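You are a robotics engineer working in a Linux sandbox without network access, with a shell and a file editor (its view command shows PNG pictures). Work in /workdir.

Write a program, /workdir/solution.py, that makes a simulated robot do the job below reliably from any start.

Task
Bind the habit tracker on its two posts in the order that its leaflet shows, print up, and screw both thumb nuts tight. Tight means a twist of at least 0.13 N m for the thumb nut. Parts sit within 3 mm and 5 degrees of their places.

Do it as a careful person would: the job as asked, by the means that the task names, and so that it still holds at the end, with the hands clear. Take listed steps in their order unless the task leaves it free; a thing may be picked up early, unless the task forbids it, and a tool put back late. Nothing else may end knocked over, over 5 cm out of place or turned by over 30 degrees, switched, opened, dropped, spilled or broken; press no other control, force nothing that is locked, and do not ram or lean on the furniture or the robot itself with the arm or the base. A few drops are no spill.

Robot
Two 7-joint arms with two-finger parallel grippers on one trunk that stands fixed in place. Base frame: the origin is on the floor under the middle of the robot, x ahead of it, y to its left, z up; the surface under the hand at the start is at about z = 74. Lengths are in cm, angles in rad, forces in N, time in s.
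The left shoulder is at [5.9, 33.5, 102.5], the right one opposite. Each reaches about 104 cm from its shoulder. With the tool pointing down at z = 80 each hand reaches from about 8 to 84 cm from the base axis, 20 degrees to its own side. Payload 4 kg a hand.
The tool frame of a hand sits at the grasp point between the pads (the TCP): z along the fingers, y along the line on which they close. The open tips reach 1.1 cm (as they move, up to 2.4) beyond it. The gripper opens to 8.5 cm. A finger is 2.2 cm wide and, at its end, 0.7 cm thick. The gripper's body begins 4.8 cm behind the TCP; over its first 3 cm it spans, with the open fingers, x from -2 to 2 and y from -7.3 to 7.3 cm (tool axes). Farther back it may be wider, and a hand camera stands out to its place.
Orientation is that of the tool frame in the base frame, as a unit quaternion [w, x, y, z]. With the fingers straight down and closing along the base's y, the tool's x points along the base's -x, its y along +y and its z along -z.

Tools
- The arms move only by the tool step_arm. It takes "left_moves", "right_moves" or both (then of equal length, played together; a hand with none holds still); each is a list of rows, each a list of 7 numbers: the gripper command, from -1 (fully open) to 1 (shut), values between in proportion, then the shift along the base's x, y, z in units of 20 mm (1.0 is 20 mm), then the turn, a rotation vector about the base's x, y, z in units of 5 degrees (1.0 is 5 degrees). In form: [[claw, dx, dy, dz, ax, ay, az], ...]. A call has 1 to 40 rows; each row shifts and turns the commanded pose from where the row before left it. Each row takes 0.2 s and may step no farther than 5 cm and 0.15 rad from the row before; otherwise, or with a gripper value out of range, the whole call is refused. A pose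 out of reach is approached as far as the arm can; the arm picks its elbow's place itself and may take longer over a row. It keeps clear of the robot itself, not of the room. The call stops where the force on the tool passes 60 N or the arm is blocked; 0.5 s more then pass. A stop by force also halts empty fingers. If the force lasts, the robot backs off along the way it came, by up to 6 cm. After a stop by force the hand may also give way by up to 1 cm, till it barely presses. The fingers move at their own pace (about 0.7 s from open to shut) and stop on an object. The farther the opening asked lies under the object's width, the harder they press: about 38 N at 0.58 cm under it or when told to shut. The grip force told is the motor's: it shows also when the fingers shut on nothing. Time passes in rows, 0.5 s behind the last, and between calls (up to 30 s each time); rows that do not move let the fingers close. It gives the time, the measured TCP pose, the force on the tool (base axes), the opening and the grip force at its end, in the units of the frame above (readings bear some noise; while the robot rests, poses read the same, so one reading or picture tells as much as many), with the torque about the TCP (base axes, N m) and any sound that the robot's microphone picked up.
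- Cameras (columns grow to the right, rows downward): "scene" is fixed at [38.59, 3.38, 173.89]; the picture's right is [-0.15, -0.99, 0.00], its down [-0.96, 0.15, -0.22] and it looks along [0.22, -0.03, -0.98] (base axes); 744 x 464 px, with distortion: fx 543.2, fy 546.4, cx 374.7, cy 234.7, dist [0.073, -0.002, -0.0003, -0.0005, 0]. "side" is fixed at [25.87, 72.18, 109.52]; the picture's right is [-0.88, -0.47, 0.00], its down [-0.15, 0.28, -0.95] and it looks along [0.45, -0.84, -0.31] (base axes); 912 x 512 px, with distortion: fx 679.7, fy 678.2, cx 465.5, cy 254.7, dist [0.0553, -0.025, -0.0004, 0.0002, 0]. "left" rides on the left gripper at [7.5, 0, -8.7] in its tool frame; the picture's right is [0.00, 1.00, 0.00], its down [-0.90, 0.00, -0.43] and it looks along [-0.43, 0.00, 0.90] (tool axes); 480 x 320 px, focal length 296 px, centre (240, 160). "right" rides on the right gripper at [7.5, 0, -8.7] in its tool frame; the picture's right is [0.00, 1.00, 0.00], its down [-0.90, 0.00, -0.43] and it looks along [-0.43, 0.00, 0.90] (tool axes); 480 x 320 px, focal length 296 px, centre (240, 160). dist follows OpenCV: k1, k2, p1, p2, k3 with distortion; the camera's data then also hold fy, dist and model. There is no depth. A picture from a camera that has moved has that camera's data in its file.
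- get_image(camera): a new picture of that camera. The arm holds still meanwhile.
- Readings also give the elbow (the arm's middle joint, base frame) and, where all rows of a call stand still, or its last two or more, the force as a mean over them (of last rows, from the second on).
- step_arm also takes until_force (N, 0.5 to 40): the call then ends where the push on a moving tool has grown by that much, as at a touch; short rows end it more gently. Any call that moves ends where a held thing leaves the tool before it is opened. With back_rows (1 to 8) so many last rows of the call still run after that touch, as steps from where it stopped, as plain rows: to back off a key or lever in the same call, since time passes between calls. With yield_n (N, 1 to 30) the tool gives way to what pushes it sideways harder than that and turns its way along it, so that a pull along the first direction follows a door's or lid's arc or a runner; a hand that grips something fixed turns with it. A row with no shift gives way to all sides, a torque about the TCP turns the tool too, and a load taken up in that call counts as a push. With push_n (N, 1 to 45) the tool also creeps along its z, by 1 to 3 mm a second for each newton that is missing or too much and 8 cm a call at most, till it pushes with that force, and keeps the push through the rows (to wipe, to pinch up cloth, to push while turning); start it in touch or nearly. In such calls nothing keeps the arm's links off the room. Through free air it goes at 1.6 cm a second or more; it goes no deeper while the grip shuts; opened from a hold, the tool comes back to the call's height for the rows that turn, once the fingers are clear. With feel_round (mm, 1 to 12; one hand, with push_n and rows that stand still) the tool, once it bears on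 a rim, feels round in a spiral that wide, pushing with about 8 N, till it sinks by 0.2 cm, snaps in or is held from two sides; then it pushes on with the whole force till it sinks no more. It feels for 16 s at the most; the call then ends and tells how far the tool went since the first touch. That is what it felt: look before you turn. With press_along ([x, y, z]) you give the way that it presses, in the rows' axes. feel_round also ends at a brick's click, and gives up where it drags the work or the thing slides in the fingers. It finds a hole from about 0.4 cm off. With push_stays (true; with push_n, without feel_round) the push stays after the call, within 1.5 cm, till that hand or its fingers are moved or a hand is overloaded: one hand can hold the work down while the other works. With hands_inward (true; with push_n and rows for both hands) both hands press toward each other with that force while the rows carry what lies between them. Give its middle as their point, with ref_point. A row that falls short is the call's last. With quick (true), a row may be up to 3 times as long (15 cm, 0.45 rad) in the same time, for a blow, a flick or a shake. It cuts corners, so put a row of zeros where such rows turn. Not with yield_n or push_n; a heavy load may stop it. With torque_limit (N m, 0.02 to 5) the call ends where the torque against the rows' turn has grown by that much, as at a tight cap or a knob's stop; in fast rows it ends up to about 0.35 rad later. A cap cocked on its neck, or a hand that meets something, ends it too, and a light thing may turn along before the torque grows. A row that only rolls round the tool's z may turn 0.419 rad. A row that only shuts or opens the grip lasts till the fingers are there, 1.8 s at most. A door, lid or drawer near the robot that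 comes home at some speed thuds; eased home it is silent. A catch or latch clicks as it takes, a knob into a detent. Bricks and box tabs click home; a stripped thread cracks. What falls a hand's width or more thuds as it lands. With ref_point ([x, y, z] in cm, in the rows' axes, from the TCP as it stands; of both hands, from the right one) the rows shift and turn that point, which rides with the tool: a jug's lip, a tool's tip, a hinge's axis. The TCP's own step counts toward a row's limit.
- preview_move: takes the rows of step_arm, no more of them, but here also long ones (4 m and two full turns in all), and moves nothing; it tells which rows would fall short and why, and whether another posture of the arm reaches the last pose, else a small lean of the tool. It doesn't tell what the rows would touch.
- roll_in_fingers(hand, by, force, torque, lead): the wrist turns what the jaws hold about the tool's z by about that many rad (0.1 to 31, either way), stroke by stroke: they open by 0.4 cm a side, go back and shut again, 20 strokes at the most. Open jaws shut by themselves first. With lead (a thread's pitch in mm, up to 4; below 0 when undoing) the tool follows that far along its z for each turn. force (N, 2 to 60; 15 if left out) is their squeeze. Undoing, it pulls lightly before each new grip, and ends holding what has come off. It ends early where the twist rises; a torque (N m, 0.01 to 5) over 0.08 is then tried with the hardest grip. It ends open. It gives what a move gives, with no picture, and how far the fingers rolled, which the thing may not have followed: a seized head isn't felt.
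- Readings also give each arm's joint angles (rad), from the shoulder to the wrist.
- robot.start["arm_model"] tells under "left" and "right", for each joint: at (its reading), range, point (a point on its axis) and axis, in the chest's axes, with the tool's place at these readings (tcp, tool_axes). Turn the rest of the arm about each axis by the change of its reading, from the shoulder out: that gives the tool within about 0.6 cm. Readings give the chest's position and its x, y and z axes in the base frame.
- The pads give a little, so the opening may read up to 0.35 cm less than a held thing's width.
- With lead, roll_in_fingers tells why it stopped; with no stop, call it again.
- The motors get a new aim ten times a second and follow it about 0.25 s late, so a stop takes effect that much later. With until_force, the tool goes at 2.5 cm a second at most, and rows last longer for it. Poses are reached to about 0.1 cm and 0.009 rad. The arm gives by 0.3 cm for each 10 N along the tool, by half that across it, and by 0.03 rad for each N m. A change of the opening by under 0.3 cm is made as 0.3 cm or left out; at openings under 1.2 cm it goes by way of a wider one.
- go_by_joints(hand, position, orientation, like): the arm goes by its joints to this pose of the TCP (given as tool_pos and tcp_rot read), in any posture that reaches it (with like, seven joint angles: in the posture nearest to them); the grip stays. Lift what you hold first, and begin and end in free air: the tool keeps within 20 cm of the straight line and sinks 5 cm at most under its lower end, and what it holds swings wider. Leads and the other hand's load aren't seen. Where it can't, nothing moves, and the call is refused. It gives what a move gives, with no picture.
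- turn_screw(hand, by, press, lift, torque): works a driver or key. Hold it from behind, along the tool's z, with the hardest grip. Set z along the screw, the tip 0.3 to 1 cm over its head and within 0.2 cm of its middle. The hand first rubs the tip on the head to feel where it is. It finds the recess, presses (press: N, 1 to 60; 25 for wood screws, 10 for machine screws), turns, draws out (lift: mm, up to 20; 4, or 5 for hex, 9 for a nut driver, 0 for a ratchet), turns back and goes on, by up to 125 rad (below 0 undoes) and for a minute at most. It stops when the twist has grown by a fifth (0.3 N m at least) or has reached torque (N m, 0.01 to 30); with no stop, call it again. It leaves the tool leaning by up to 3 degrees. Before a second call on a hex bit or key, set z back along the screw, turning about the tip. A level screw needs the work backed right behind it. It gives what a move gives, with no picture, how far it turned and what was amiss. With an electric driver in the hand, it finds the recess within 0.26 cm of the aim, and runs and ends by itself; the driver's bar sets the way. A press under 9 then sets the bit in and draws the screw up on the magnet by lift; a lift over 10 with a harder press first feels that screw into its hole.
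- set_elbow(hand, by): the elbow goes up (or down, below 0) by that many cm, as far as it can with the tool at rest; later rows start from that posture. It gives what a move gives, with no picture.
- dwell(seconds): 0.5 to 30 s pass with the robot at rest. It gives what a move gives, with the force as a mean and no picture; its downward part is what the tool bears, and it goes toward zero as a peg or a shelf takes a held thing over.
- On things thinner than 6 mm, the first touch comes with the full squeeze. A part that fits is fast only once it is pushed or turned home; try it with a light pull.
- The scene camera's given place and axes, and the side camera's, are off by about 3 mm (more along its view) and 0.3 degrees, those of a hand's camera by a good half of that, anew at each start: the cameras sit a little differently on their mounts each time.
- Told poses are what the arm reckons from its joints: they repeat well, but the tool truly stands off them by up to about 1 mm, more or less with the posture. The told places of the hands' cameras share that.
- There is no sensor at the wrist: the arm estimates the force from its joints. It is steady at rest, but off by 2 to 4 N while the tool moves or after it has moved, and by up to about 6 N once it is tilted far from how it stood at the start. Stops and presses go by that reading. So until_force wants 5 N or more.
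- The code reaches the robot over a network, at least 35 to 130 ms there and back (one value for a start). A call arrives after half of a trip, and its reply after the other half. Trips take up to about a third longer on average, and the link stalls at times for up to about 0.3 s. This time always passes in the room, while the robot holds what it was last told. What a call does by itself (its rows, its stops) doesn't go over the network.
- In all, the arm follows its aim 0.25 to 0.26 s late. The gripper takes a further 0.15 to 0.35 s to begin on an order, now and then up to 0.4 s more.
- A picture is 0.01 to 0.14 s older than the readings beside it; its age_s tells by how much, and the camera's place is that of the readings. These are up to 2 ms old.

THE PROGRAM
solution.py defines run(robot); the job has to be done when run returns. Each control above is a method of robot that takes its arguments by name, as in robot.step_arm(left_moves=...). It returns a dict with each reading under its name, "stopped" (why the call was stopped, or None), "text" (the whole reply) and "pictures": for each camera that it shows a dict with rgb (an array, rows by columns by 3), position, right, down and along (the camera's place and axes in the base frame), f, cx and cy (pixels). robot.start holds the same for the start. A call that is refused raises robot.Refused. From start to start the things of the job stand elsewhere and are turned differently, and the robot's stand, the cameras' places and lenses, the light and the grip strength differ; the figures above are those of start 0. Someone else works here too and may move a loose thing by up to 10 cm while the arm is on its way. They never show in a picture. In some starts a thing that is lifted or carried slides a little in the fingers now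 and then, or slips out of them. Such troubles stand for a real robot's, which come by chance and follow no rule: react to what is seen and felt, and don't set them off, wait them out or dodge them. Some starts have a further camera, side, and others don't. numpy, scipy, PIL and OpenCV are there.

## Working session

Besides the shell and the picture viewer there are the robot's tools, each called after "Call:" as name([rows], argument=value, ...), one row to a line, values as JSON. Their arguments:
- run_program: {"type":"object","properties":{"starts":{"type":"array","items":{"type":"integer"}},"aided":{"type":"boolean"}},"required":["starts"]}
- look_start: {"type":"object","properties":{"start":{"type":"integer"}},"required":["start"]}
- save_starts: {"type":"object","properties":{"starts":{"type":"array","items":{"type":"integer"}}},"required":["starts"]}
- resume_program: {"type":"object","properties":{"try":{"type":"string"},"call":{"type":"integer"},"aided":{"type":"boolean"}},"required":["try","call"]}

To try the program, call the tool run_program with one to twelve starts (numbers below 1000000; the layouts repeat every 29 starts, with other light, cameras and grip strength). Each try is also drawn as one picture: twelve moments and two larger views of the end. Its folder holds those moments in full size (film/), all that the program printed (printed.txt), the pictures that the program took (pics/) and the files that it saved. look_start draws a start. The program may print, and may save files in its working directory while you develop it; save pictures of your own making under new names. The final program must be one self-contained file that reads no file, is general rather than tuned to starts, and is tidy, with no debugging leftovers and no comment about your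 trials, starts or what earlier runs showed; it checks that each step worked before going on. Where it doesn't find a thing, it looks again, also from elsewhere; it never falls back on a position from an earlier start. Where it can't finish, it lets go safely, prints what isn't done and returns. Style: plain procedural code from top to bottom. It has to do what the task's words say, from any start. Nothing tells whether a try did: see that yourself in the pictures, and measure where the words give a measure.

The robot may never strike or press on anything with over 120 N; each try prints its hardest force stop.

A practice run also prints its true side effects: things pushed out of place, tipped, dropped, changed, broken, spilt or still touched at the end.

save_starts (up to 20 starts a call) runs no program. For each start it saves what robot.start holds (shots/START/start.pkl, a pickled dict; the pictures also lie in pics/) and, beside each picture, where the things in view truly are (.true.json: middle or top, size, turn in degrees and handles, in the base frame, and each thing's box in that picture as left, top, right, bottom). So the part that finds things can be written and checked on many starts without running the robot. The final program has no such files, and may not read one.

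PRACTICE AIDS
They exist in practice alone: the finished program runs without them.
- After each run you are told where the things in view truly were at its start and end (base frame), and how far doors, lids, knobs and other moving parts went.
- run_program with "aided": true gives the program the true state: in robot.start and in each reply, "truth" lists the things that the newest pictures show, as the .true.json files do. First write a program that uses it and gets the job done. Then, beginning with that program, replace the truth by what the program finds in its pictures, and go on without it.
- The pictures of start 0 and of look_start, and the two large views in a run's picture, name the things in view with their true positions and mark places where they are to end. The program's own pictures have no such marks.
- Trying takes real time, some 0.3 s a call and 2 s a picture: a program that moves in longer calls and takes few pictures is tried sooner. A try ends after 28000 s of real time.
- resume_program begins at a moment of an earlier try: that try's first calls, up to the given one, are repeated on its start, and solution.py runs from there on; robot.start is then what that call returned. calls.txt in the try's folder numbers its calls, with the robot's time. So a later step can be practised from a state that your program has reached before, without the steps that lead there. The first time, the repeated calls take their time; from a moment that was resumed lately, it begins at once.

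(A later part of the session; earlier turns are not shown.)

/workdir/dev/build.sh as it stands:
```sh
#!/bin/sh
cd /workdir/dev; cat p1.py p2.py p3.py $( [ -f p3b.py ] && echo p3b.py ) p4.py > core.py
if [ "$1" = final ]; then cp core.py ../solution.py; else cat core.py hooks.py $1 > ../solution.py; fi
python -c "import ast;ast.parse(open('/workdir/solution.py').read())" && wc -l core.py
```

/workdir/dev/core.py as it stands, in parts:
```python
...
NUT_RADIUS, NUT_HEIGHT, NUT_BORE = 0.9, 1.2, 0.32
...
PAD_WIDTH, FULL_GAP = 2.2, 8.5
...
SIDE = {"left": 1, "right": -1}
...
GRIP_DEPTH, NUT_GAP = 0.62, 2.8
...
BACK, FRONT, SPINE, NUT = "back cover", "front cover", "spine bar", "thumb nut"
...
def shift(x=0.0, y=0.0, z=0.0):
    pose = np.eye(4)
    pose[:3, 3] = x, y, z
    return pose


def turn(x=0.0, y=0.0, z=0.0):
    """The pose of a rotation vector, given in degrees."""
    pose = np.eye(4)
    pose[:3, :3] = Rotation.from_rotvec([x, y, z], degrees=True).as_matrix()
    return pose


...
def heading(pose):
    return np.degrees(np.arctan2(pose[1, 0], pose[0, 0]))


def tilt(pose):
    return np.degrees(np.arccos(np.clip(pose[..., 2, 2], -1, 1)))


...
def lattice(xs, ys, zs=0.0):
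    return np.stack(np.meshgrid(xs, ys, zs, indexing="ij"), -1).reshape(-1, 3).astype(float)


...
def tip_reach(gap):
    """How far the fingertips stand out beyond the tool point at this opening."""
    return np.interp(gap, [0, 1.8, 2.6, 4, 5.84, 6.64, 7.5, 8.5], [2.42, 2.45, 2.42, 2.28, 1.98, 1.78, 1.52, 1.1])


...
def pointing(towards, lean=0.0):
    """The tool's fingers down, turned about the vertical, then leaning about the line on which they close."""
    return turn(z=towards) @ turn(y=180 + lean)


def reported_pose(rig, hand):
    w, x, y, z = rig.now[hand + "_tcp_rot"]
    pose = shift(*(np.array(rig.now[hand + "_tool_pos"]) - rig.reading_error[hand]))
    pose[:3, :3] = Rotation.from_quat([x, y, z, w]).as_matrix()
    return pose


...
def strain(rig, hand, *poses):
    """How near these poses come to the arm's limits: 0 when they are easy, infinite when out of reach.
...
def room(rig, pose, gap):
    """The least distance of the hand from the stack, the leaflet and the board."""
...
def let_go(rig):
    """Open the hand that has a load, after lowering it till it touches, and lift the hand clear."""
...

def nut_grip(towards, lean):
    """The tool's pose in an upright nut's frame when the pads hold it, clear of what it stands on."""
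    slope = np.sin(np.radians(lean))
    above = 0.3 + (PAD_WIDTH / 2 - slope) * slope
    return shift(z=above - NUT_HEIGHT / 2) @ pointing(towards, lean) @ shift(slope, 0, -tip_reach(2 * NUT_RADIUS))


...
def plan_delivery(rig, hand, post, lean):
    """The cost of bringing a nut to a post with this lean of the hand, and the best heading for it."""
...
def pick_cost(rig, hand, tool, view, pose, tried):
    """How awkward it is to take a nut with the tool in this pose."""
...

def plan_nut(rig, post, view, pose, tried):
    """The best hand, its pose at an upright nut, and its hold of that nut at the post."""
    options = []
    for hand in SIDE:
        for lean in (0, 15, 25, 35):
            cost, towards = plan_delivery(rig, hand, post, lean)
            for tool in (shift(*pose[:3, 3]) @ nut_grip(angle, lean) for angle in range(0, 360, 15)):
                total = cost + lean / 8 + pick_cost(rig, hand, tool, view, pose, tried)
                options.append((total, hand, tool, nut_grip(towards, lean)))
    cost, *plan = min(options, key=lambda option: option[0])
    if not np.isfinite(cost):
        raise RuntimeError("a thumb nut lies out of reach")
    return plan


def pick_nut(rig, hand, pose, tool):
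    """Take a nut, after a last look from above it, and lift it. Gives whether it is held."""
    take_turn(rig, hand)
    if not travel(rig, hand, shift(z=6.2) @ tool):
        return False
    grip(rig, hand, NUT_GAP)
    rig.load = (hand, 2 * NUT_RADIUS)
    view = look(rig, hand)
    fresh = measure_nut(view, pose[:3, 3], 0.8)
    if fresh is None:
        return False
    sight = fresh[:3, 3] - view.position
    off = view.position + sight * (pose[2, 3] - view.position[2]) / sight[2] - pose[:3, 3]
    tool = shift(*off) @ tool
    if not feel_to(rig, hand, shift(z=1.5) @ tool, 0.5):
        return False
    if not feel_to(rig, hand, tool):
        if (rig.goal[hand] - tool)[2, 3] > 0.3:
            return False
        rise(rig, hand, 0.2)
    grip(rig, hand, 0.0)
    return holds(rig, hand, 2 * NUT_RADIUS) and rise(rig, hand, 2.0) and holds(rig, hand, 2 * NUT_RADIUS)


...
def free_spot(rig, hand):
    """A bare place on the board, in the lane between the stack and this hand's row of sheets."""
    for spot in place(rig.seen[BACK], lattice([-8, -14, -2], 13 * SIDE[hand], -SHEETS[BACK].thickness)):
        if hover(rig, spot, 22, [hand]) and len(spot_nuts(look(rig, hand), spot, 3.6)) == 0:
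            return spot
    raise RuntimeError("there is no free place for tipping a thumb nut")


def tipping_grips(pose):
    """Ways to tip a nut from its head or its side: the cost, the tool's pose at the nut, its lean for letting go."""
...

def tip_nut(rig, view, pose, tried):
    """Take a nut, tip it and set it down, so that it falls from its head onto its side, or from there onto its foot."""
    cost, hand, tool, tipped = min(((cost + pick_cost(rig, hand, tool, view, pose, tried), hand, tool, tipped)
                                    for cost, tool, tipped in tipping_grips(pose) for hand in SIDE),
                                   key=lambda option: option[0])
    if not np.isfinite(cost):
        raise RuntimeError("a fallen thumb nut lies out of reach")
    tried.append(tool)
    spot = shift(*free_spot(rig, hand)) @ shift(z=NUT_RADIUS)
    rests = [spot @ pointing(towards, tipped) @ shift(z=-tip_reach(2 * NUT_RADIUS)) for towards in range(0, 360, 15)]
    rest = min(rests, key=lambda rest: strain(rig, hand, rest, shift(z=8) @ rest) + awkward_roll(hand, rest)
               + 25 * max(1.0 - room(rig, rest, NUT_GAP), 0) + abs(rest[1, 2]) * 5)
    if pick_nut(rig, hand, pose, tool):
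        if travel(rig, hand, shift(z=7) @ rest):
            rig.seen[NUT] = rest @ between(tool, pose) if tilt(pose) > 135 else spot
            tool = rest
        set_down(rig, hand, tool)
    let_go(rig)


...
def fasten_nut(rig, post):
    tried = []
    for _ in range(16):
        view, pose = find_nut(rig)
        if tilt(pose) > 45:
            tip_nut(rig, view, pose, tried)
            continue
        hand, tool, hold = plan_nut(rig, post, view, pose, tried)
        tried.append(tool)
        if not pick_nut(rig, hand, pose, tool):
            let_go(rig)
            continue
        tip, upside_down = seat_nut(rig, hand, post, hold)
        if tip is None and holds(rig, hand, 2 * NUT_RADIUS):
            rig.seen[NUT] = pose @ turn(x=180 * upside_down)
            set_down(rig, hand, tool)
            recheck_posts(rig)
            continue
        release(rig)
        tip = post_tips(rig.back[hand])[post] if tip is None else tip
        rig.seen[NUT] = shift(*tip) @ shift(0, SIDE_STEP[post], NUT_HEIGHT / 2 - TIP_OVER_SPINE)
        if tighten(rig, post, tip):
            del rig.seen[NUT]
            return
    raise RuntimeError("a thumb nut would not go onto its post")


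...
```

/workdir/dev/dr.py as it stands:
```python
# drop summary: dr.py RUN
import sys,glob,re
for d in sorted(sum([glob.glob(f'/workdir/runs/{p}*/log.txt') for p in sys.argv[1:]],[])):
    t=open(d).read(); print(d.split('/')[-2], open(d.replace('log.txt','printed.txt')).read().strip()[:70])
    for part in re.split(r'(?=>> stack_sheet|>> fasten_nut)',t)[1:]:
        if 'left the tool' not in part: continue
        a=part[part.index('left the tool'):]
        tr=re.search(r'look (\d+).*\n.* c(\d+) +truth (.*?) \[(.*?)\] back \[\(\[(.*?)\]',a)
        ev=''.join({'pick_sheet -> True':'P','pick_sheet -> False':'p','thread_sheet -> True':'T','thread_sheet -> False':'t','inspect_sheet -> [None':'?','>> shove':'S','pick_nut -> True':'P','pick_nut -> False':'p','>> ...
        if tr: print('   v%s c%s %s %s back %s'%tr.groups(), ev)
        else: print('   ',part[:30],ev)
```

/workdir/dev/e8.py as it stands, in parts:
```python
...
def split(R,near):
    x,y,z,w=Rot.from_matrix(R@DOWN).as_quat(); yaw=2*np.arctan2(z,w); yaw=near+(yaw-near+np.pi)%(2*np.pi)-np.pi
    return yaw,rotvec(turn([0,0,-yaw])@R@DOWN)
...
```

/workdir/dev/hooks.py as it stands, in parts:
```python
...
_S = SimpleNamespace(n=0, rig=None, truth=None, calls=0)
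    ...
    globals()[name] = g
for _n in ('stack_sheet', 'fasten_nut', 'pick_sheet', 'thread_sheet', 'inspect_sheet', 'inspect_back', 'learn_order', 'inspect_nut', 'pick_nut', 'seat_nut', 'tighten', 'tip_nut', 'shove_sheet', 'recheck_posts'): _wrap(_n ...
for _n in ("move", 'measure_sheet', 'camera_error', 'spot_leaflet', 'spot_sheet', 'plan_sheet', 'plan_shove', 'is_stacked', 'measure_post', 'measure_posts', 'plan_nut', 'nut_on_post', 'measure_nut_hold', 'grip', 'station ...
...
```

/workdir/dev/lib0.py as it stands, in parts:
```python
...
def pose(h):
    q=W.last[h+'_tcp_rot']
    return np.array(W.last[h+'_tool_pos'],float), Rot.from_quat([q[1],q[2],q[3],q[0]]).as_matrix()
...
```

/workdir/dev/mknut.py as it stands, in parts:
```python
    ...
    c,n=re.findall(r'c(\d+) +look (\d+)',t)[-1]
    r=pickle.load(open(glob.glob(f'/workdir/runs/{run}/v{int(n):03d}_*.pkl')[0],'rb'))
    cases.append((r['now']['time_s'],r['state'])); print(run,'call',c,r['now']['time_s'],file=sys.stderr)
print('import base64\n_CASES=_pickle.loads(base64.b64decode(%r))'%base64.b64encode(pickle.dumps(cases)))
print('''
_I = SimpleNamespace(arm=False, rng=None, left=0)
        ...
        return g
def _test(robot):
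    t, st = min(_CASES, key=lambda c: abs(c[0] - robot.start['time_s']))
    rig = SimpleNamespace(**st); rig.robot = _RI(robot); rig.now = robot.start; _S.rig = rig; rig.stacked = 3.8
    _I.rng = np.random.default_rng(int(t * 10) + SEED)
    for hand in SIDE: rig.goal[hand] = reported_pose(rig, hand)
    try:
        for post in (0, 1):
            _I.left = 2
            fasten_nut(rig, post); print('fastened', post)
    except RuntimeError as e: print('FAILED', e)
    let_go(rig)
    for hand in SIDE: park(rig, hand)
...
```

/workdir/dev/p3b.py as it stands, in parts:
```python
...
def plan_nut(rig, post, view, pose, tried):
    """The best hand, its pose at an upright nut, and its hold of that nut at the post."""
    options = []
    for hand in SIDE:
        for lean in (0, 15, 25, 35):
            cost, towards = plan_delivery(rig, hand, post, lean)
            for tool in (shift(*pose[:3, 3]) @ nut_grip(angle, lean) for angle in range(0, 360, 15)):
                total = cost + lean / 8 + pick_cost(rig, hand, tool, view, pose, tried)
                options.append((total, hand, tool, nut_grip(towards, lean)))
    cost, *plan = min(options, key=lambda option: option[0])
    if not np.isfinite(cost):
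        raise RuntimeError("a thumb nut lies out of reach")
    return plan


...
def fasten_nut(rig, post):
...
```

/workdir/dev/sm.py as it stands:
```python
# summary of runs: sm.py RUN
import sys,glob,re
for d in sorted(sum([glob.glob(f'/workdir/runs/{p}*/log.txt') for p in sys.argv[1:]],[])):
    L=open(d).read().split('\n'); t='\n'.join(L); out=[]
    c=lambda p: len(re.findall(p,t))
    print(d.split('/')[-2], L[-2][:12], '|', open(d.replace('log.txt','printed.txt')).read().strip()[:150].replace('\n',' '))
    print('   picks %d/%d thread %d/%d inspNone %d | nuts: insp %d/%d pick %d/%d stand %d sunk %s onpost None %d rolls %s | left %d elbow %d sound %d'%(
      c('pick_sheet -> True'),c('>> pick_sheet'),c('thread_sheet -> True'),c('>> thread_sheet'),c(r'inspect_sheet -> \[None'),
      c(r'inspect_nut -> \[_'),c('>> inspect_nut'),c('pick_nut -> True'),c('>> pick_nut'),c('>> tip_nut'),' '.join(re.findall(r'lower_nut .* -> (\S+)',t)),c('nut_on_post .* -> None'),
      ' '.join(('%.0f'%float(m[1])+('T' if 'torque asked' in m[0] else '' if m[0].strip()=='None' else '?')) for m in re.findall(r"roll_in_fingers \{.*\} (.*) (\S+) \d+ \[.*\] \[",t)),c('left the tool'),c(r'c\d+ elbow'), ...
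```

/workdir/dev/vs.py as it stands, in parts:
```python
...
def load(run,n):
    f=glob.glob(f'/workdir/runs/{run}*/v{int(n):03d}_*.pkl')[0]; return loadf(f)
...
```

Call:
resume_program(try="042_start4006", call=256, aided=true)

```text
start 4006: the program ran to its end; ended at 1121 s after 246 calls; force stops 0; side effects: none; picture: runs/046_start4006/film.png
truly, at the start (base frame, cm): blue page block middle [62.8, 18.6, 75.9], turned -90.0 degrees; blue tab card middle [54.0, -23.8, 75.7], turned -90.0 degrees; orange page block middle [45.2, 18.6, 75.9], turned -90.0 degrees; orange tab card middle [71.6, -23.8, 75.7], turned -90.0 degrees; yellow page block middle [71.6, 18.6, 75.9], turned -90.0 degrees; yellow tab card middle [45.2, -23.8, 75.7], turned -90.0 degrees; green page block middle [54.0, 18.6, 75.9], turned -90.0 degrees; green tab card middle [62.8, -23.8, 75.7], turned -90.0 degrees; starry front cover middle [45.9, -2.4, 75.7], turned -90.0 degrees; spine bar middle [53.4, -2.4, 75.7], turned -90.0 degrees; thumb nut middle [68.3, 4.1, 75.4], turned 121.0 degrees; thumb nut middle [81.0, -26.8, 74.6], turned -104.0 degrees; binding project board middle [58.4, -2.4, 74.8], turned -90.0 degrees; tracker back cover middle [62.9, -2.4, 77.3], turned -90.0 degrees
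truly, at the end (base frame, cm): blue page block middle [62.9, -2.5, 75.4], turned -91.0 degrees; blue tab card middle [62.9, -2.9, 75.8], turned -91.0 degrees; orange page block middle [62.9, -2.5, 76.2], turned -90.0 degrees; orange tab card middle [62.8, -2.8, 76.6], turned -91.0 degrees; yellow page block middle [62.9, -2.5, 77.0], turned -90.0 degrees; yellow tab card middle [62.9, -2.8, 77.4], turned -90.0 degrees; green page block middle [62.9, -2.4, 77.8], turned -90.0 degrees; green tab card middle [63.0, -2.8, 78.2], turned -91.0 degrees; starry front cover middle [62.8, -2.3, 78.4], turned -91.0 degrees; spine bar middle [64.8, -2.3, 78.7], turned -91.0 degrees; thumb nut middle [64.9, -7.4, 79.5], turned 106.0 degrees; thumb nut middle [64.9, 2.6, 79.5], turned 138.0 degrees; binding project board middle [58.4, -2.4, 74.8], turned -90.0 degrees; tracker back cover middle [62.9, -2.4, 77.3], turned -90.0 degrees
fastened 0
fastened 1
```

```bash
cd /workdir/dev; cat > ln.sh <<'E'
#!/bin/sh
# nut digest: ln.sh RUN [from] [count]
grep -E "DROP|inspect_nut ->|pick_nut ->|seat_nut ->|>> tip_nut|tighten ->|!!|plan_nut|Error|File|lower_nut" /workdir/runs/$1*/log.txt | sed 's/(right hand)//;s/(left hand)//;s/elbow.*//' | cut -c1-150 | tail -n +${2:-1} | head -${3:-60}
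E
chmod +x ln.sh; ./ln.sh 044 1 75
```

```text
 378.7 c7    inspect_nut -> [_ (75.63 -3.53 75.25 h0.0 t0.0)]
 378.7 c7    plan_nut 0 _ -> [right (75.25 -3.62 77.60 h15.0 t15.0) (-0.38 -0.00 2.35 h0.0 t15.0)]
 389.9 c14    pick_nut -> True
 391.1 c16    DROP 1 4
 392.6 c16 !! move right to (66.86 -7.23 84.71 h0.0 t15.0) at (66.87 -7.26 84.77 h0.0 t15.2) DROP the held thing left the tool [-0.8, -1.5, -2.2] gap 
 392.6 c16    seat_nut -> [None False]
 416.9 c31    tighten -> False
 418.1 c33    inspect_nut -> [None None]
 434.0 c41    inspect_nut -> [_ (79.02 5.65 75.30 h0.0 t0.0)]
 434.0 c41    plan_nut 0 _ -> [left (78.65 5.75 77.65 h-15.0 t15.0) (-0.38 0.00 2.35 h-0.0 t15.0)]
 445.6 c48    pick_nut -> True
 448.5 c52    DROP 2 2
 450.7 c52 !! move left to (69.66 -4.46 84.07 h-0.0 t15.0) at (69.57 -4.58 84.02 h-0.4 t15.3) DROP the held thing left the tool [-0.8, -1.6, 0.4] gap 
 450.7 c52    seat_nut -> [None False]
 482.1 c68    tighten -> False
 484.6 c72    inspect_nut -> [_ (69.66 -4.40 79.18 h0.0 t0.0)]
 484.6 c72    plan_nut 0 _ -> [right (69.66 -4.40 81.33 h90.0 t0.0) (0.00 0.00 2.15 h0.0 t0.0)]
 495.3 c79    pick_nut -> True
 505.9 c85 !! move right to (69.73 -4.33 80.61 h0.0 t0.0) at (69.73 -4.37 81.35 h0.0 t0.1) row 20 : TOUCH [-2.4, -1.0, -0.5] gap 1.82 
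 513.7 c91 !! move right to (69.49 -7.32 81.25 h0.1 t0.0) at (69.46 -7.34 82.03 h0.0 t0.1) row 17 : TOUCH [-0.3, -0.6, -0.7] gap 1.79 
 513.7 c91    lower_nut right (69.49 -7.32 82.47 h0.1 t0.0) -> 0.43
 513.7 c91    seat_nut -> [[69.73, -7.33, 79.96] False]
 715.0 c111    tighten -> True
 733.8 c125    inspect_nut -> [_ (71.58 -5.45 75.25 h0.0 t0.0)]
 733.8 c125    plan_nut 1 _ -> [right (71.19 -5.45 77.60 h-0.0 t15.0) (-0.38 -0.00 2.35 h0.0 t15.0)]
 741.0 c129 !! move right to (71.13 -5.40 79.10 h-0.0 t15.0) at (71.29 -5.45 81.48 h-0.1 t14.9) row 8 : TOUCH [1.9, 0.2, -1.9] gap 2.82 
 741.0 c129    pick_nut -> False
 750.5 c136    inspect_nut -> [_ (71.58 -5.44 75.30 h0.0 t0.0)]
 750.5 c136    plan_nut 1 _ -> [right (71.20 -5.44 77.65 h-0.0 t15.0) (-0.38 -0.00 2.35 h0.0 t15.0)]
 757.7 c140 !! move right to (71.16 -5.44 79.15 h-0.0 t15.0) at (71.31 -5.47 81.45 h0.1 t15.2) row 8 : TOUCH [3.5, 0.7, -2.3] gap 2.82 
 757.7 c140    pick_nut -> False
 765.6 c147    inspect_nut -> [_ (71.58 -5.43 75.27 h0.0 t0.0)]
 765.6 c147    plan_nut 1 _ -> [right (71.19 -5.43 77.62 h-0.0 t15.0) (-0.38 -0.00 2.35 h0.0 t15.0)]
 772.6 c151 !! move right to (71.15 -5.40 79.12 h-0.0 t15.0) at (71.28 -5.47 81.66 h0.1 t15.1) row 7 : TOUCH [2.4, -1.5, -2.9] gap 2.85 
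 772.6 c151    pick_nut -> False
 780.8 c158    inspect_nut -> [_ (71.57 -5.42 75.28 h0.0 t0.0)]
 780.8 c158    plan_nut 1 _ -> [right (71.18 -5.42 77.63 h-0.0 t15.0) (-0.38 -0.00 2.35 h0.0 t15.0)]
 787.7 c162 !! move right to (71.15 -5.38 79.13 h-0.0 t15.0) at (71.26 -5.40 81.57 h0.1 t15.1) row 7 : TOUCH [2.1, -0.9, -1.4] gap 2.82 
 787.7 c162    pick_nut -> False
 795.6 c169    inspect_nut -> [_ (71.60 -5.44 75.30 h0.0 t0.0)]
 795.6 c169    plan_nut 1 _ -> [right (71.21 -5.44 77.65 h-0.0 t15.0) (-0.38 -0.00 2.35 h0.0 t15.0)]
 803.0 c173 !! move right to (71.15 -5.40 79.15 h-0.0 t15.0) at (71.57 -5.47 80.52 h0.1 t15.3) row 10 : TOUCH [0.7, -1.3, -0.8] gap 2.82 
 803.0 c173    pick_nut -> False
 810.5 c180    inspect_nut -> [_ (71.56 -5.43 75.23 h0.0 t0.0)]
 810.5 c180    plan_nut 1 _ -> [right (71.17 -5.43 77.58 h-0.0 t15.0) (-0.38 -0.00 2.35 h0.0 t15.0)]
 816.9 c184 !! move right to (71.14 -5.42 79.08 h-0.0 t15.0) at (71.32 -5.53 81.64 h-0.1 t15.3) row 7 : TOUCH [0.2, 0.3, -2.8] gap 2.75 
 816.9 c184    pick_nut -> False
 824.7 c191    inspect_nut -> [_ (71.59 -5.43 75.34 h0.0 t0.0)]
 824.7 c191    plan_nut 1 _ -> [right (71.20 -5.43 77.69 h-0.0 t15.0) (-0.38 -0.00 2.35 h0.0 t15.0)]
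 831.7 c195 !! move right to (71.16 -5.38 79.19 h-0.0 t15.0) at (71.20 -5.35 81.45 h0.1 t15.3) row 8 : TOUCH [3.7, -0.7, -2.5] gap 2.82 
 831.7 c195    pick_nut -> False
 838.6 c202    inspect_nut -> [_ (71.57 -5.42 75.23 h0.0 t0.0)]
 838.6 c202    plan_nut 1 _ -> [right (71.18 -5.42 77.58 h-0.0 t15.0) (-0.38 -0.00 2.35 h0.0 t15.0)]
 845.3 c206 !! move right to (71.15 -5.40 79.08 h-0.0 t15.0) at (71.29 -5.41 81.23 h-0.3 t15.2) row 8 : TOUCH [2.4, -2.0, -1.8] gap 2.75 
 845.3 c206    pick_nut -> False
 853.1 c213    inspect_nut -> [_ (71.59 -5.42 75.24 h0.0 t0.0)]
 853.1 c213    plan_nut 1 _ -> [right (71.21 -5.42 77.59 h-0.0 t15.0) (-0.38 -0.00 2.35 h0.0 t15.0)]
 861.5 c218 !! move right to (71.13 -5.42 79.09 h-0.0 t15.0) at (71.25 -5.44 81.54 h0.1 t15.2) row 7 : TOUCH [1.9, -1.6, 0.4] gap 2.82 
 861.5 c218    pick_nut -> False
 868.9 c225    inspect_nut -> [_ (71.58 -5.43 75.39 h0.0 t0.0)]
 868.9 c225    plan_nut 1 _ -> [right (70.65 -5.43 77.73 h-0.0 t35.0) (-0.94 -0.00 2.34 h0.0 t35.0)]
 876.4 c229 !! move right to (70.61 -5.39 79.23 h-0.0 t35.0) at (70.87 -5.44 81.50 h-0.5 t35.4) row 8 : TOUCH [4.0, 0.0, -0.4] gap 2.82 
 876.4 c229    pick_nut -> False
 884.7 c236    inspect_nut -> [_ (71.58 -5.45 75.32 h0.0 t0.0)]
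 884.7 c236    plan_nut 1 _ -> [right (70.64 -5.45 77.65 h-0.0 t35.0) (-0.94 -0.00 2.34 h0.0 t35.0)]
 891.8 c240 !! move right to (70.62 -5.40 79.15 h-0.0 t35.0) at (70.78 -5.37 81.63 h0.2 t35.0) row 7 : TOUCH [2.6, -2.0, 0.4] gap 2.85 
 891.8 c240    pick_nut -> False
 899.9 c247    inspect_nut -> [_ (71.59 -5.42 75.21 h0.0 t0.0)]
 899.9 c247    plan_nut 1 _ -> [right (71.20 -5.42 77.57 h-0.0 t15.0) (-0.38 -0.00 2.35 h0.0 t15.0)]
 908.7 c252 !! move right to (71.13 -5.41 79.07 h-0.0 t15.0) at (71.32 -5.43 81.04 h-0.1 t15.1) row 8 : TOUCH [2.6, 0.1, -2.0] gap 2.75 
 908.7 c252    pick_nut -> False
 916.8 c259    inspect_nut -> [_ (71.59 -5.41 75.41 h0.0 t0.0)]
 916.8 c259    plan_nut 1 _ -> [right (70.66 -5.41 77.75 h-0.0 t35.0) (-0.94 -0.00 2.34 h0.0 t35.0)]
 924.4 c263 !! move right to (70.60 -5.38 79.25 h-0.0 t35.0) at (70.77 -5.38 81.61 h0.0 t35.3) row 7 : TOUCH [4.4, -2.1, 0.0] gap 2.75 
 924.4 c263    pick_nut -> False
```

```bash
cd /workdir/dev; for r in 045 046; do echo == $r; ./ln.sh $r 1 200 | grep -v "TOUCH\|plan_nut\|!! move" | cut -c1-110; done; grep -E " look " /workdir/runs/044*/log.txt | sed -n 1,16p | cut -c1-160
```

```text
== 045
 387.7 c7    inspect_nut -> [_ (62.03 -0.03 75.20 h0.0 t0.0)]
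 401.4 c15    pick_nut -> True
 402.6 c17    DROP 0 3
 403.9 c17    seat_nut -> [None False]
 428.8 c32    tighten -> False
 429.9 c34    inspect_nut -> [None None]
 439.8 c41    inspect_nut -> [_ (62.90 -2.37 75.44 h0.0 t0.0)]
 453.1 c48    pick_nut -> True
 455.6 c52    DROP 1 2
 457.2 c52    seat_nut -> [None False]
 482.2 c67    tighten -> False
 485.6 c71    inspect_nut -> [_ (69.55 -4.33 79.26 h0.0 t0.0)]
 504.1 c79    pick_nut -> True
 523.3 c90    lower_nut left (69.63 -7.24 82.69 h0.5 t14.9) -> 0.49
 523.3 c90    seat_nut -> [[70.09, -7.23, 80.0] False]
 732.2 c111    tighten -> True
 751.9 c125    inspect_nut -> [_ (72.84 -12.28 75.40 h0.0 t0.0)]
 763.2 c132    pick_nut -> True
 764.5 c134    DROP 14 14
 768.9 c134    seat_nut -> [None False]
 801.2 c151    tighten -> False
 811.5 c156    inspect_nut -> [_ (67.29 2.57 78.88 h0.0 t0.0)]
 829.5 c164    pick_nut -> False
 837.0 c171    inspect_nut -> [_ (67.59 2.69 79.18 h0.0 t0.0)]
 851.1 c178    pick_nut -> True
 851.1 c179    DROP 0 1
 852.3 c179    seat_nut -> [None False]
 878.2 c194    tighten -> False
 888.4 c199    inspect_nut -> [_ (67.21 2.46 79.18 h0.0 t0.0)]
 899.8 c206    pick_nut -> True
 918.1 c217    lower_nut right (69.48 2.62 82.93 h-0.2 t15.1) -> 0.46
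 918.1 c217    seat_nut -> [[69.79, 2.63, 79.93] False]
1132.0 c242    tighten -> True
== 046
 388.8 c8    inspect_nut -> [_ (68.10 4.01 75.47 h0.0 t0.0)]
 401.3 c15    pick_nut -> True
 404.1 c19    DROP 1 2
 405.6 c19    seat_nut -> [None False]
 435.4 c35    tighten -> False
 438.0 c39    inspect_nut -> [_ (64.69 -4.67 79.32 h0.0 t0.0)]
 448.8 c46    pick_nut -> True
 448.8 c47    DROP 9 14
 452.5 c47    seat_nut -> [None False]
 477.4 c62    tighten -> False
 478.6 c64    inspect_nut -> [None None]
 488.2 c71    inspect_nut -> [_ (61.53 -6.51 79.03 h0.0 t0.0)]
 503.0 c78    pick_nut -> True
 521.1 c90    lower_nut right (65.10 -7.55 82.54 h-0.0 t0.3) -> 0.45
 521.1 c90    seat_nut -> [[65.12, -7.54, 79.95] False]
 722.6 c110    tighten -> True
 748.7 c129    inspect_nut -> [_ (81.22 -26.95 74.40 h0.0 t0.0)]
 760.1 c137    pick_nut -> True
 761.5 c139    DROP 3 12
 763.4 c139    seat_nut -> [None False]
 791.2 c155    tighten -> False
 799.2 c158    inspect_nut -> [None None]
 810.4 c165    inspect_nut -> [_ (75.04 -17.34 75.39 h0.0 t0.0)]
 823.4 c172    pick_nut -> True
 824.6 c174    DROP 2 8
 826.3 c174    seat_nut -> [None False]
 855.5 c191    tighten -> False
 863.7 c194    inspect_nut -> [None None]
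 873.0 c201    inspect_nut -> [_ (69.98 -9.74 75.32 h0.0 t0.0)]
 885.7 c209    pick_nut -> True
 905.7 c221    lower_nut right (65.14 2.52 82.64 h0.1 t0.6) -> 0.55
 905.7 c221    seat_nut -> [[65.16, 2.54, 79.95] False]
1115.3 c245    tighten -> True
 374.8 c3    look 1 right (55.77 -0.64 99.08 h89.9 t0.0) [([75.8, -3.6, 75.4], 0), ([78.9, 5.7, 75.4], 0)]
 377.4 c5    look 2 right (70.90 -6.86 83.82 h67.5 t15.0) [([75.8, -3.6, 75.4], 0), ([78.9, 5.7, 75.4], 0)]
 378.7 c7    look 3 right (77.39 -9.60 83.66 h67.5 t14.9) [([75.8, -3.6, 75.4], 0), ([78.9, 5.7, 75.4], 0)]
 382.5 c10    look 4 right (75.23 -3.61 83.90 h15.0 t15.1) [([75.8, -3.6, 75.4], 0), ([78.9, 5.7, 75.4], 0)]
 399.5 c21    look 5 right (69.68 -7.34 84.49 h-89.9 t0.0) [([71.7, -5.5, 75.4], 0), ([78.9, 5.7, 75.4], 0)]
 404.8 c23    look 6 right (69.65 -7.21 84.58 h90.1 t0.0) [([71.7, -5.5, 75.4], 0), ([78.9, 5.7, 75.4], 0)]
 418.1 c33    look 7 right (66.19 -8.96 88.09 h90.0 t15.0) [([71.7, -5.5, 75.4], 0), ([78.9, 5.7, 75.4], 0)]
 424.2 c36    look 8 right (55.89 -0.53 98.96 h89.6 t0.0) [([71.7, -5.5, 75.4], 0), ([78.9, 5.7, 75.4], 0)]
 431.9 c39    look 9 left (77.85 11.44 83.94 h-45.1 t14.9) [([71.7, -5.5, 75.4], 0), ([78.9, 5.7, 75.4], 0)]
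 434.0 c41    look 10 left (72.92 6.51 83.78 h-44.7 t15.0) [([71.7, -5.5, 75.4], 0), ([78.9, 5.7, 75.4], 0)]
 437.9 c44    look 11 left (78.56 5.71 84.03 h-15.2 t14.9) [([71.7, -5.5, 75.4], 0), ([78.9, 5.7, 75.4], 0)]
 448.5 c51    look 12 left (67.15 -7.63 84.75 h0.1 t14.8) [([71.7, -5.5, 75.4], 0), ([67.3, -7.6, 82.6], 1)]
 464.6 c58    look 13 right (69.84 -7.48 84.75 h-90.2 t0.0) [([71.7, -5.5, 75.4], 0), ([69.8, -4.5, 79.4], 0)]
 469.8 c60    look 14 right (70.12 -7.43 84.55 h90.2 t0.0) [([71.7, -5.5, 75.4], 0), ([69.8, -4.5, 79.4], 0)]
 483.3 c70    look 15 right (66.42 -9.25 88.07 h89.9 t14.8) [([71.7, -5.5, 75.4], 0), ([69.8, -4.5, 79.4], 0)]
 484.6 c72    look 16 right (73.40 -9.29 87.96 h89.9 t14.8) [([71.7, -5.5, 75.4], 0), ([69.8, -4.5, 79.4], 0)]
```

```bash
cd /workdir/dev; cat > /tmp/e.py <<'E'
s=open('p3b.py').read()
def rep(a,b):
    global s
    assert s.count(a)==1,a
    s=s.replace(a,b)
rep('''def nut_grip(towards, lean):
    """The tool's pose in an upright nut's frame when the pads hold it, clear of what it stands on."""
    slope = np.sin(np.radians(lean))
    above = 0.3 + (PAD_WIDTH / 2 - slope) * slope
    return shift(z=above - NUT_HEIGHT / 2) @ pointing(towards, lean) @ shift(slope, 0, -tip_reach(2 * NUT_RADIUS))
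''','''def nut_grip(towards, lean, off=0.0):
    """The tool's pose in an upright nut's frame when the pads hold it, clear of what it stands on.

    With `off`, the pads stand that far to the side, which leaves room for a wall next to the nut.
    """
    slope = np.sin(np.radians(lean))
    aside = off or slope
    above = 0.3 + (PAD_WIDTH / 2 - aside) * slope
    return shift(z=above - NUT_HEIGHT / 2) @ pointing(towards, lean) @ shift(aside, 0, -tip_reach(2 * NUT_RADIUS))
''')
rep('''        for lean in (0, 15, 25, 35):
            cost, towards = plan_delivery(rig, hand, post, lean)
            for tool in (shift(*pose[:3, 3]) @ nut_grip(angle, lean) for angle in range(0, 360, 15)):
                total = cost + lean / 8 + pick_cost(rig, hand, tool, view, pose, tried)
                options.append((total, hand, tool, nut_grip(towards, lean)))
''','''        for lean, off in ((0, 0), (15, 0), (25, 0), (35, 0), (0, 0.65), (0, -0.65), (10, 0.65), (10, -0.65)):
            cost, towards = plan_delivery(rig, hand, post, lean)
            for angle, roll, _ in lattice(range(0, 360, 15), [0, 12, -12] if off else 0):
                frame = shift(*pose[:3, 3]) @ shift(z=abs(roll) / 40) @ turn(z=angle) @ turn(x=roll)
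                tool = frame @ nut_grip(0, lean, off)
                total = cost + lean / 8 + 10 * abs(off) + abs(roll) / 6 + pick_cost(rig, hand, tool, view, pose, tried)
                options.append((total, hand, tool, nut_grip(towards, lean, off)))
''')
open('p3b.py','w').write(s)
E
python /tmp/e.py; ./build.sh z1.py; awk 'length>120{print FILENAME": "FNR": "length}' core.py; cat t17.py | head -40
```

```text
1665 core.py
import vs,core,core_v3,glob,re,numpy as np,collections
from core import *
def d(hand,hold,name):
    if hand is None: return None
    return (hand[0],round(float(-SIDE[hand]*place(hold,[0,0,tip_reach(SHEETS[name].width)])[0,1]),1),round(float(np.degrees(np.arcsin(-SIDE[hand]*-hold[1,2])))))
cnt=collections.Counter()
for dd in sorted(glob.glob('/workdir/runs/021_*'))+glob.glob('/workdir/runs/034_*'):
    t=open(dd+'/log.txt').read(); n=None
    for l in t.split('\n'):
        m=re.search(r' look (\d+)',l)
        if m: n=int(m.group(1))
        m=re.search(r'>> inspect_sheet (.*?) \(',l)
        if m: name=m.group(1)
        m=re.search(r'inspect_sheet -> \[\w+ _ \((\S+) (\S+) (\S+) h(\S+) t(\S+)\)',l)
        if m:
            x,y,z,h,tl=map(float,m.groups())
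            if tl>8: continue
            r=vs.load(dd.split('/')[-1],n); rig=SimpleNamespace(**r['state']); pose=shift(x,y,z)@turn(z=h)
            a=d(*core_v3.plan_sheet(rig,name,pose,r['v']),name); b=d(*plan_sheet(rig,name,pose,r['v']),name); cnt[a==b]+=1
            if a!=b or '034_' in dd: print(dd[-4:],n,name,(x,y,z,h),a,b,d(*plan_sheet(rig,name,pose,r['v'],[shift(y=9)]),name))
print(cnt)
```

```bash
cd /workdir/dev; cat > t18.py <<'E'
import vs,core,core_v4,glob,re,numpy as np,collections,time,sys
from core import *
def d(plan):
    hand,tool,hold=plan
    return hand[0],np.round(tool[:3,3],2).tolist(),round(heading(tool)),round(180-float(tilt(tool))),np.round(hold[:3,3],2).tolist()
cnt=collections.Counter()
for dd in sorted(sum([glob.glob(f'/workdir/runs/{p}_*') for p in sys.argv[1:]],[])):
    t=open(dd+'/log.txt').read(); n=None; post=0; done=set()
    for l in t.split('\n'):
        m=re.search(r' look (\d+)',l)
        if m: n=int(m.group(1))
        m=re.search(r'inspect_nut -> \[_ \((\S+) (\S+) (\S+) h(\S+) t(\S+)\)',l)
        if m: x,y,z,h,tl=map(float,m.groups())
        m=re.search(r'plan_nut (\d)',l)
        if m and (round(x),round(y)) not in done:
            done.add((round(x),round(y)))
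            post=int(m.group(1))
            r=vs.load(dd.split('/')[-1],n); rig=SimpleNamespace(**r['state']); pose=shift(x,y,z)
            pa=core_v4.plan_nut(rig,post,r['v'],pose,[]); t0=time.time(); pb=plan_nut(rig,post,r['v'],pose,[]); t0=time.time()-t0
            a,b=d(pa),d(pb); cnt[a==b]+=1
            if a!=b: print(dd[-13:],n,(x,y,z),a,'room %.2f'%room(rig,pa[1],NUT_GAP),b,'room %.2f'%room(rig,pb[1],NUT_GAP),'%.1fs'%t0)
print(cnt,t0)
E
python t18.py 042 043 044 045 046 021
```

```text
021_start1015 80 (73.6, -5.91, 75.34) ('r', [73.22, -5.91, 77.69], 0, 15, [-0.38, -0.0, 2.35]) room 0.32 ('r', [73.81, -5.91, 77.64], 0, 10, [0.21, 0.0, 2.3]) room 1.01 0.4s
021_start1033 75 (74.8, -10.03, 75.36) ('r', [74.43, -10.13, 77.71], 15, 15, [-0.38, -0.0, 2.35]) room 1.67 ('r', [73.73, -10.03, 77.66], 0, 10, [-1.07, -0.0, 2.3]) room 1.69 0.4s
021_start1038 66 (73.76, -0.96, 75.38) ('l', [73.38, -0.96, 77.73], 0, 15, [-0.38, 0.0, 2.35]) room 0.25 ('r', [73.97, -0.96, 77.68], 0, 10, [0.21, 0.0, 2.3]) room 0.94 0.4s
021_start1039 75 (80.09, -13.1, 75.49) ('r', [79.76, -13.29, 77.84], 30, 15, [-0.38, -0.0, 2.35]) room 1.84 ('r', [79.02, -13.1, 77.79], 0, 10, [-1.07, -0.0, 2.3]) room 1.87 0.3s
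042_start4002 75 (73.87, -5.73, 75.51) ('r', [73.49, -5.73, 77.86], 0, 15, [-0.38, -0.0, 2.35]) room 0.28 ('r', [74.08, -5.73, 77.81], 0, 10, [0.21, 0.0, 2.3]) room 0.96 0.4s
042_start4006 64 (68.11, 4.02, 75.42) ('l', [68.11, 4.02, 77.57], 0, 0, [0.0, -0.0, 2.15]) room 0.12 ('l', [68.76, 4.02, 77.57], 0, 0, [0.65, -0.0, 2.15]) room 0.77 0.6s
043_start4007 75 (74.83, -2.4, 75.41) ('r', [74.46, -2.5, 77.76], 15, 15, [-0.38, -0.0, 2.35]) room 1.83 ('r', [73.76, -2.4, 77.71], 0, 10, [-1.07, -0.0, 2.3]) room 1.85 0.4s
043_start4008 64 (73.51, 3.13, 75.43) ('l', [73.13, 3.13, 77.78], 0, 15, [-0.38, 0.0, 2.35]) room -0.05 ('l', [73.72, 3.13, 77.73], 0, 10, [0.21, -0.06, 2.3]) room 0.63 0.4s
043_start4010 69 (75.03, -5.69, 75.38) ('r', [74.7, -5.88, 77.73], 30, 15, [-0.38, -0.0, 2.35]) room 1.71 ('r', [73.96, -5.69, 77.68], 0, 10, [-1.07, -0.0, 2.3]) room 1.74 0.3s
046_start4006 3 (68.1, 4.01, 75.47) ('l', [68.1, 4.01, 77.62], 0, 0, [0.0, -0.0, 2.15]) room 0.13 ('l', [68.75, 4.01, 77.62], 0, 0, [0.65, -0.0, 2.15]) room 0.77 0.6s
046_start4006 16 (61.53, -6.51, 79.03) ('r', [61.53, -6.51, 81.18], 90, 0, [0.0, 0.0, 2.15]) room -0.17 ('r', [60.79, -7.42, 81.58], 77, 16, [-1.07, -0.0, 2.3]) room 0.22 0.8s
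046_start4006 37 (75.04, -17.34, 75.39) ('r', [75.04, -17.34, 77.54], 0, 0, [0.0, 0.0, 2.15]) room 0.68 ('r', [73.97, -17.34, 77.69], 0, 10, [-1.07, -0.0, 2.3]) room 1.75 0.4s
Counter({True: 63, False: 12}) 0.5218348503112793
```

```bash
cd /workdir/dev; cat > t19.py <<'E'
import vs,core,glob,re,numpy as np
from core import *
t=open('/workdir/runs/044_start4001/log.txt').read()
n=int(re.findall(r' look (\d+)',t[:t.index('plan_nut 1')])[-1])
r=vs.load('044_start4001',n); rig=SimpleNamespace(**r['state']); pose=shift(71.58,-5.45,75.3); view=r['v']
print(rig.seen[BACK][:3,3],rig.stacked,rig.board,rig.shoulder)
o=[]
for hand in SIDE:
  for lean, off in ((0, 0), (15, 0), (25, 0), (35, 0), (0, 0.65), (0, -0.65), (10, 0.65), (10, -0.65)):
    for angle, roll, _ in lattice(range(0, 360, 15), [0, 12, -12] if off else 0):
        tool = shift(*pose[:3, 3]) @ shift(z=abs(roll) / 40) @ turn(z=angle) @ turn(x=roll) @ nut_grip(0, lean, off)
        o.append((round(pick_cost(rig, hand, tool, view, pose, []),1),hand,lean,off,angle,roll,round(room(rig,tool,NUT_GAP),2),round(strain(rig,hand,tool,shift(z=6)@tool),1)))
for x in sorted(o)[:12]: print(*x)
print()
for x in sorted(o,key=lambda x:-x[6])[:40:3]: print(*x)
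E
python t19.py
```

```text
[67.76188095 -2.2174785  75.15112179] 3.8 74.88646192698712 {'left': array([  5.95,  33.54, 102.48]), 'right': array([  5.99, -33.54, 102.48])}
27.0 right 0 0.65 180.0 -12.0 -0.32 0.2
28.2 right 0 -0.65 0.0 12.0 -0.32 0.2
28.4 right 0 0.65 195.0 -12.0 -0.22 7.6
32.4 right 10 0.65 195.0 -12.0 -0.53 0.0
34.0 right 10 0.65 180.0 0.0 -0.59 0.0
34.5 left 10 0.65 165.0 12.0 -0.51 0.4
35.7 right 10 0.65 180.0 -12.0 -0.66 0.0
37.3 right 15 0 180.0 0.0 -0.64 0.0
38.0 left 15 0 180.0 0.0 -0.64 0.0
38.1 right 10 0.65 195.0 0.0 -0.79 0.0
38.4 right 0 0.65 165.0 -12.0 -0.74 0.0
39.3 right 0 -0.65 345.0 12.0 -0.74 0.0

inf left 10 -0.65 0.0 0.0 0.39 inf
inf right 10 -0.65 0.0 12.0 0.37 inf
inf left 10 -0.65 345.0 -12.0 -0.11 inf
inf right 10 -0.65 15.0 12.0 -0.12 inf
inf left 10 -0.65 15.0 0.0 -0.14 inf
inf left 0 0.65 195.0 -12.0 -0.22 inf
inf right 0 0.65 180.0 0.0 -0.22 inf
inf right 0 -0.65 15.0 12.0 -0.22 inf
inf right 0 0.65 165.0 0.0 -0.31 inf
inf left 0 0.65 195.0 0.0 -0.32 inf
27.0 right 0 0.65 180.0 -12.0 -0.32 0.2
inf right 0 -0.65 15.0 0.0 -0.32 inf
inf left 0 0.65 180.0 12.0 -0.34 inf
inf right 0 -0.65 0.0 -12.0 -0.34 inf
```

```bash
cd /workdir/dev; cat > /tmp/e.py <<'E'
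s=open('p3b.py').read()
def rep(a,b):
    global s
    assert s.count(a)==1,a
    s=s.replace(a,b)
rep('''    """The best hand, its pose at an upright nut, and its hold of that nut at the post."""
    options = []
''','''    """The best hand, its pose at an upright nut, and its hold of that nut at the post.

    The pads take the nut in their middle, unless it is hemmed in or an earlier try at this place has failed.
    """
    off_cost = 4 if any(np.linalg.norm((earlier - pose)[:2, 3]) < 2 for earlier in tried) else 25
    options = []
''')
rep('''                total = cost + lean / 8 + 10 * abs(off) + abs(roll) / 6 + pick_cost(rig, hand, tool, view, pose, tried)
                options.append((total, hand, tool, nut_grip(towards, lean, off)))
''','''                effort = lean / 8 + off_cost * abs(off) + abs(roll) / 6 + pick_cost(rig, hand, tool, view, pose, tried)
                options.append((cost + effort, hand, tool, nut_grip(towards, lean, off)))
''')
open('p3b.py','w').write(s)
E
python /tmp/e.py; awk 'length>120{print FILENAME": "FNR": "length}' p3b.py; ./build.sh; python t18.py 042 043 044 045 046 021
cat >> t19.py <<'E'
tried=[]
for i in range(5):
    hand,tool,hold=plan_nut(rig,1,view,pose,tried); tried.append(tool); print(hand,np.round(tool[:3,3],2),round(heading(tool)),round(180-float(tilt(tool))),np.round(hold[:3,3],2),round(room(rig,tool,NUT_GAP),2))
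E
python t19.py | tail -5
cat > mknut2.py <<'E'
# mknut2.py RUN/LOOK/POST -> test that goes on with fasten_nut(post) from that look
import sys,glob,pickle,base64
run,n,post=sys.argv[1].split('/')
r=pickle.load(open(glob.glob(f'/workdir/runs/{run}/v{int(n):03d}_*.pkl')[0],'rb'))
print('import base64\n_ST=_pickle.loads(base64.b64decode(%r))'%base64.b64encode(pickle.dumps(r['state'])))
print('''
def _test(robot):
    rig = SimpleNamespace(**_ST); rig.robot = robot; rig.now = robot.start; _S.rig = rig; rig.stacked = 3.8
    for hand in SIDE: rig.goal[hand] = reported_pose(rig, hand)
    try: fasten_nut(rig, %s); print('fastened')
    except RuntimeError as e: print('FAILED', e)
    let_go(rig)
'''%post)
E
grep -n -E "look|fasten_nut" /workdir/runs/044*/log.txt | sed -n 22,32p | cut -c1-110; head -3 /workdir/runs/044*/calls.txt; tail -2 /workdir/runs/044*/calls.txt
```

```text
1669 core.py
Counter({True: 75}) 0.5220658779144287
right [71.2  -5.45 77.65] 0 15 [-0.38 -0.    2.35] -0.64
right [71.79 -5.45 77.6 ] 0 10 [0.21 0.   2.3 ] -0.59
right [71.79 -5.45 77.6 ] 0 10 [0.21 0.   2.3 ] -0.59
right [71.79 -5.45 77.6 ] 0 10 [0.21 0.   2.3 ] -0.59
right [71.79 -5.45 77.6 ] 0 10 [0.21 0.   2.3 ] -0.59
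104: 520.4 c96    look 21 right (69.72 -7.49 84.55 h-90.0 t0.0) [([71.7, -5.5, 75.4], 0), ([69.9, -7.5, 80.1],
106: 525.7 c98    look 22 right (69.69 -7.18 84.56 h90.1 t0.0) [([71.7, -5.5, 75.4], 0), ([69.9, -7.5, 80.1], 
115: 709.7 c109    look 23 right (69.61 -7.31 83.91 h-90.0 t0.6) [([71.7, -5.5, 75.4], 0), ([69.9, -7.4, 79.5]
117: 715.0 c111    look 24 right (69.60 -7.34 83.86 h90.1 t0.3) [([71.7, -5.5, 75.4], 0), ([69.9, -7.4, 79.5],
122: 715.0 c111    fasten_nut -> None
123: 715.0 c111 >> fasten_nut 1
129: 727.9 c119    look 25 right (55.81 -0.58 98.99 h90.0 t0.0) [([71.7, -5.5, 75.4], 0), ([69.9, -7.4, 79.5],
130: 730.5 c121    look 26 right (72.62 -5.47 98.73 h45.1 t15.1) [([71.7, -5.5, 75.4], 0), ([69.9, -7.4, 79.5]
132: 732.4 c123    look 27 right (67.77 -10.32 83.73 h90.3 t15.1) [([71.7, -5.5, 75.4], 0), ([69.9, -7.4, 79.5
134: 733.8 c125    look 28 right (74.81 -10.30 83.67 h90.2 t15.0) [([71.7, -5.5, 75.4], 0), ([69.9, -7.4, 79.5
141: 738.8 c128    look 29 right (71.22 -5.47 83.89 h0.1 t14.9) [([71.7, -5.5, 75.4], 0), ([69.9, -7.4, 79.5],
1 1.4 s go_by_joints
2 2.8 s go_by_joints
3 4.1 s go_by_joints
554 973.4 s step_arm
555 976.8 s step_arm
```

```bash
cd /workdir/dev; cat > /tmp/e.py <<'E'
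s=open('p3b.py').read()
old=open('core_v4.py').read()
def rep(a,b):
    global s
    assert s.count(a)==1,a
    s=s.replace(a,b)
def block(t,a,b): return t[t.index(a):t.index(b)]
rep(block(s,'def plan_nut(','def pick_nut('),block(old,'def plan_nut(','def pick_nut('))
rep('"there is no free place for tipping a thumb nut"','"there is no free place for setting down a thumb nut"')
rep(block(s,'def tip_nut(','    if not np.isfinite(cost):\n        raise RuntimeError("a fallen'),'''def freeing_grips(pose):
    """Ways to lift an upright nut from beside a wall: the cost, the tool's pose at the nut, its lean for letting go."""
    for towards, roll, lean in lattice(range(0, 360, 15), [0, 12, -12], [0, 10]):
        frame = shift(*pose[:3, 3]) @ shift(z=abs(roll) / 40) @ turn(z=towards) @ turn(x=roll)
        for off in (0.65, -0.65):
            yield abs(roll) / 6 + lean / 8, frame @ nut_grip(0, lean, off), lean


def relocate_nut(rig, view, pose, tried):
    """Take a nut and set it down on a free spot.

    One that isn't upright is tipped on the way, so that it falls from its head onto its side or from there on its foot.
    """
    grips = tipping_grips(pose) if tilt(pose) > 45 else freeing_grips(pose)
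    cost, hand, tool, tipped = min(((cost + pick_cost(rig, hand, tool, view, pose, tried), hand, tool, tipped)
                                    for cost, tool, tipped in grips for hand in SIDE), key=lambda option: option[0])
''')
rep('''        if tilt(pose) > 45:
            tip_nut(rig, view, pose, tried)
            continue
''','''        if tilt(pose) > 45 or sum(np.linalg.norm((earlier - pose)[:2, 3]) < 1.5 for earlier in missed) >= 2:
            relocate_nut(rig, view, pose, tried)
            continue
''')
rep('''    tried = []
    for _ in range(16):''','''    tried, missed = [], []
    for _ in range(16):''')
rep('''        if not pick_nut(rig, hand, pose, tool):
            let_go(rig)
            continue
        tip,''','''        if not pick_nut(rig, hand, pose, tool):
            missed.append(pose)
            let_go(rig)
            continue
        tip,''')
open('p3b.py','w').write(s)
E
python /tmp/e.py; sed -i "s/'tip_nut'/'relocate_nut'/" hooks.py; sed -i 's/tip_nut/relocate_nut/g' sm.py ln.sh dr.py; awk 'length>120{print FILENAME": "FNR": "length}' p3b.py; python mknut2.py 044_start4001/26/1 > z2.py; ./build.sh z2.py; diff core.py core_v4.py; grep -n "^375 \|^374 \|^376 " /workdir/runs/044*/calls.txt
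```

```text
1675 core.py
1300,1304c1300,1301
< def nut_grip(towards, lean, off=0.0):
<     """The tool's pose in an upright nut's frame when the pads hold it, clear of what it stands on.
< 
<     With `off`, the pads stand that far to the side, which leaves room for a wall next to the nut.
<     """
---
> def nut_grip(towards, lean):
>     """The tool's pose in an upright nut's frame when the pads hold it, clear of what it stands on."""
1306,1308c1303,1304
<     aside = off or slope
<     above = 0.3 + (PAD_WIDTH / 2 - aside) * slope
<     return shift(z=above - NUT_HEIGHT / 2) @ pointing(towards, lean) @ shift(aside, 0, -tip_reach(2 * NUT_RADIUS))
---
>     above = 0.3 + (PAD_WIDTH / 2 - slope) * slope
>     return shift(z=above - NUT_HEIGHT / 2) @ pointing(towards, lean) @ shift(slope, 0, -tip_reach(2 * NUT_RADIUS))
1451c1447
<     raise RuntimeError("there is no free place for setting down a thumb nut")
---
>     raise RuntimeError("there is no free place for tipping a thumb nut")
1471,1484c1467,1468
< def freeing_grips(pose):
<     """Ways to lift an upright nut from beside a wall: the cost, the tool's pose at the nut, its lean for letting go."""
<     for towards, roll, lean in lattice(range(0, 360, 15), [0, 12, -12], [0, 10]):
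<         frame = shift(*pose[:3, 3]) @ shift(z=abs(roll) / 40) @ turn(z=towards) @ turn(x=roll)
<         for off in (0.65, -0.65):
<             yield abs(roll) / 6 + lean / 8, frame @ nut_grip(0, lean, off), lean
< 
< 
< def relocate_nut(rig, view, pose, tried):
<     """Take a nut and set it down on a free spot.
< 
<     One that isn't upright is tipped on the way, so that it falls from its head onto its side or from there on its foot.
<     """
<     grips = tipping_grips(pose) if tilt(pose) > 45 else freeing_grips(pose)
---
> def tip_nut(rig, view, pose, tried):
>     """Take a nut, tip it and set it down, so that it falls from its head onto its side, or from there onto its foot."""
1486c1470,1471
<                                     for cost, tool, tipped in grips for hand in SIDE), key=lambda option: option[0])
---
>                                     for cost, tool, tipped in tipping_grips(pose) for hand in SIDE),
>                                    key=lambda option: option[0])
1613c1598
<     tried, missed = [], []
---
>     tried = []
1616,1617c1601,1602
<         if tilt(pose) > 45 or sum(np.linalg.norm((earlier - pose)[:2, 3]) < 1.5 for earlier in missed) >= 2:
<             relocate_nut(rig, view, pose, tried)
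---
>         if tilt(pose) > 45:
>             tip_nut(rig, view, pose, tried)
1622d1606
<             missed.append(pose)
374:374 730.5 s step_arm
375:375 730.6 s get_image
376:376 732.4 s step_arm
```

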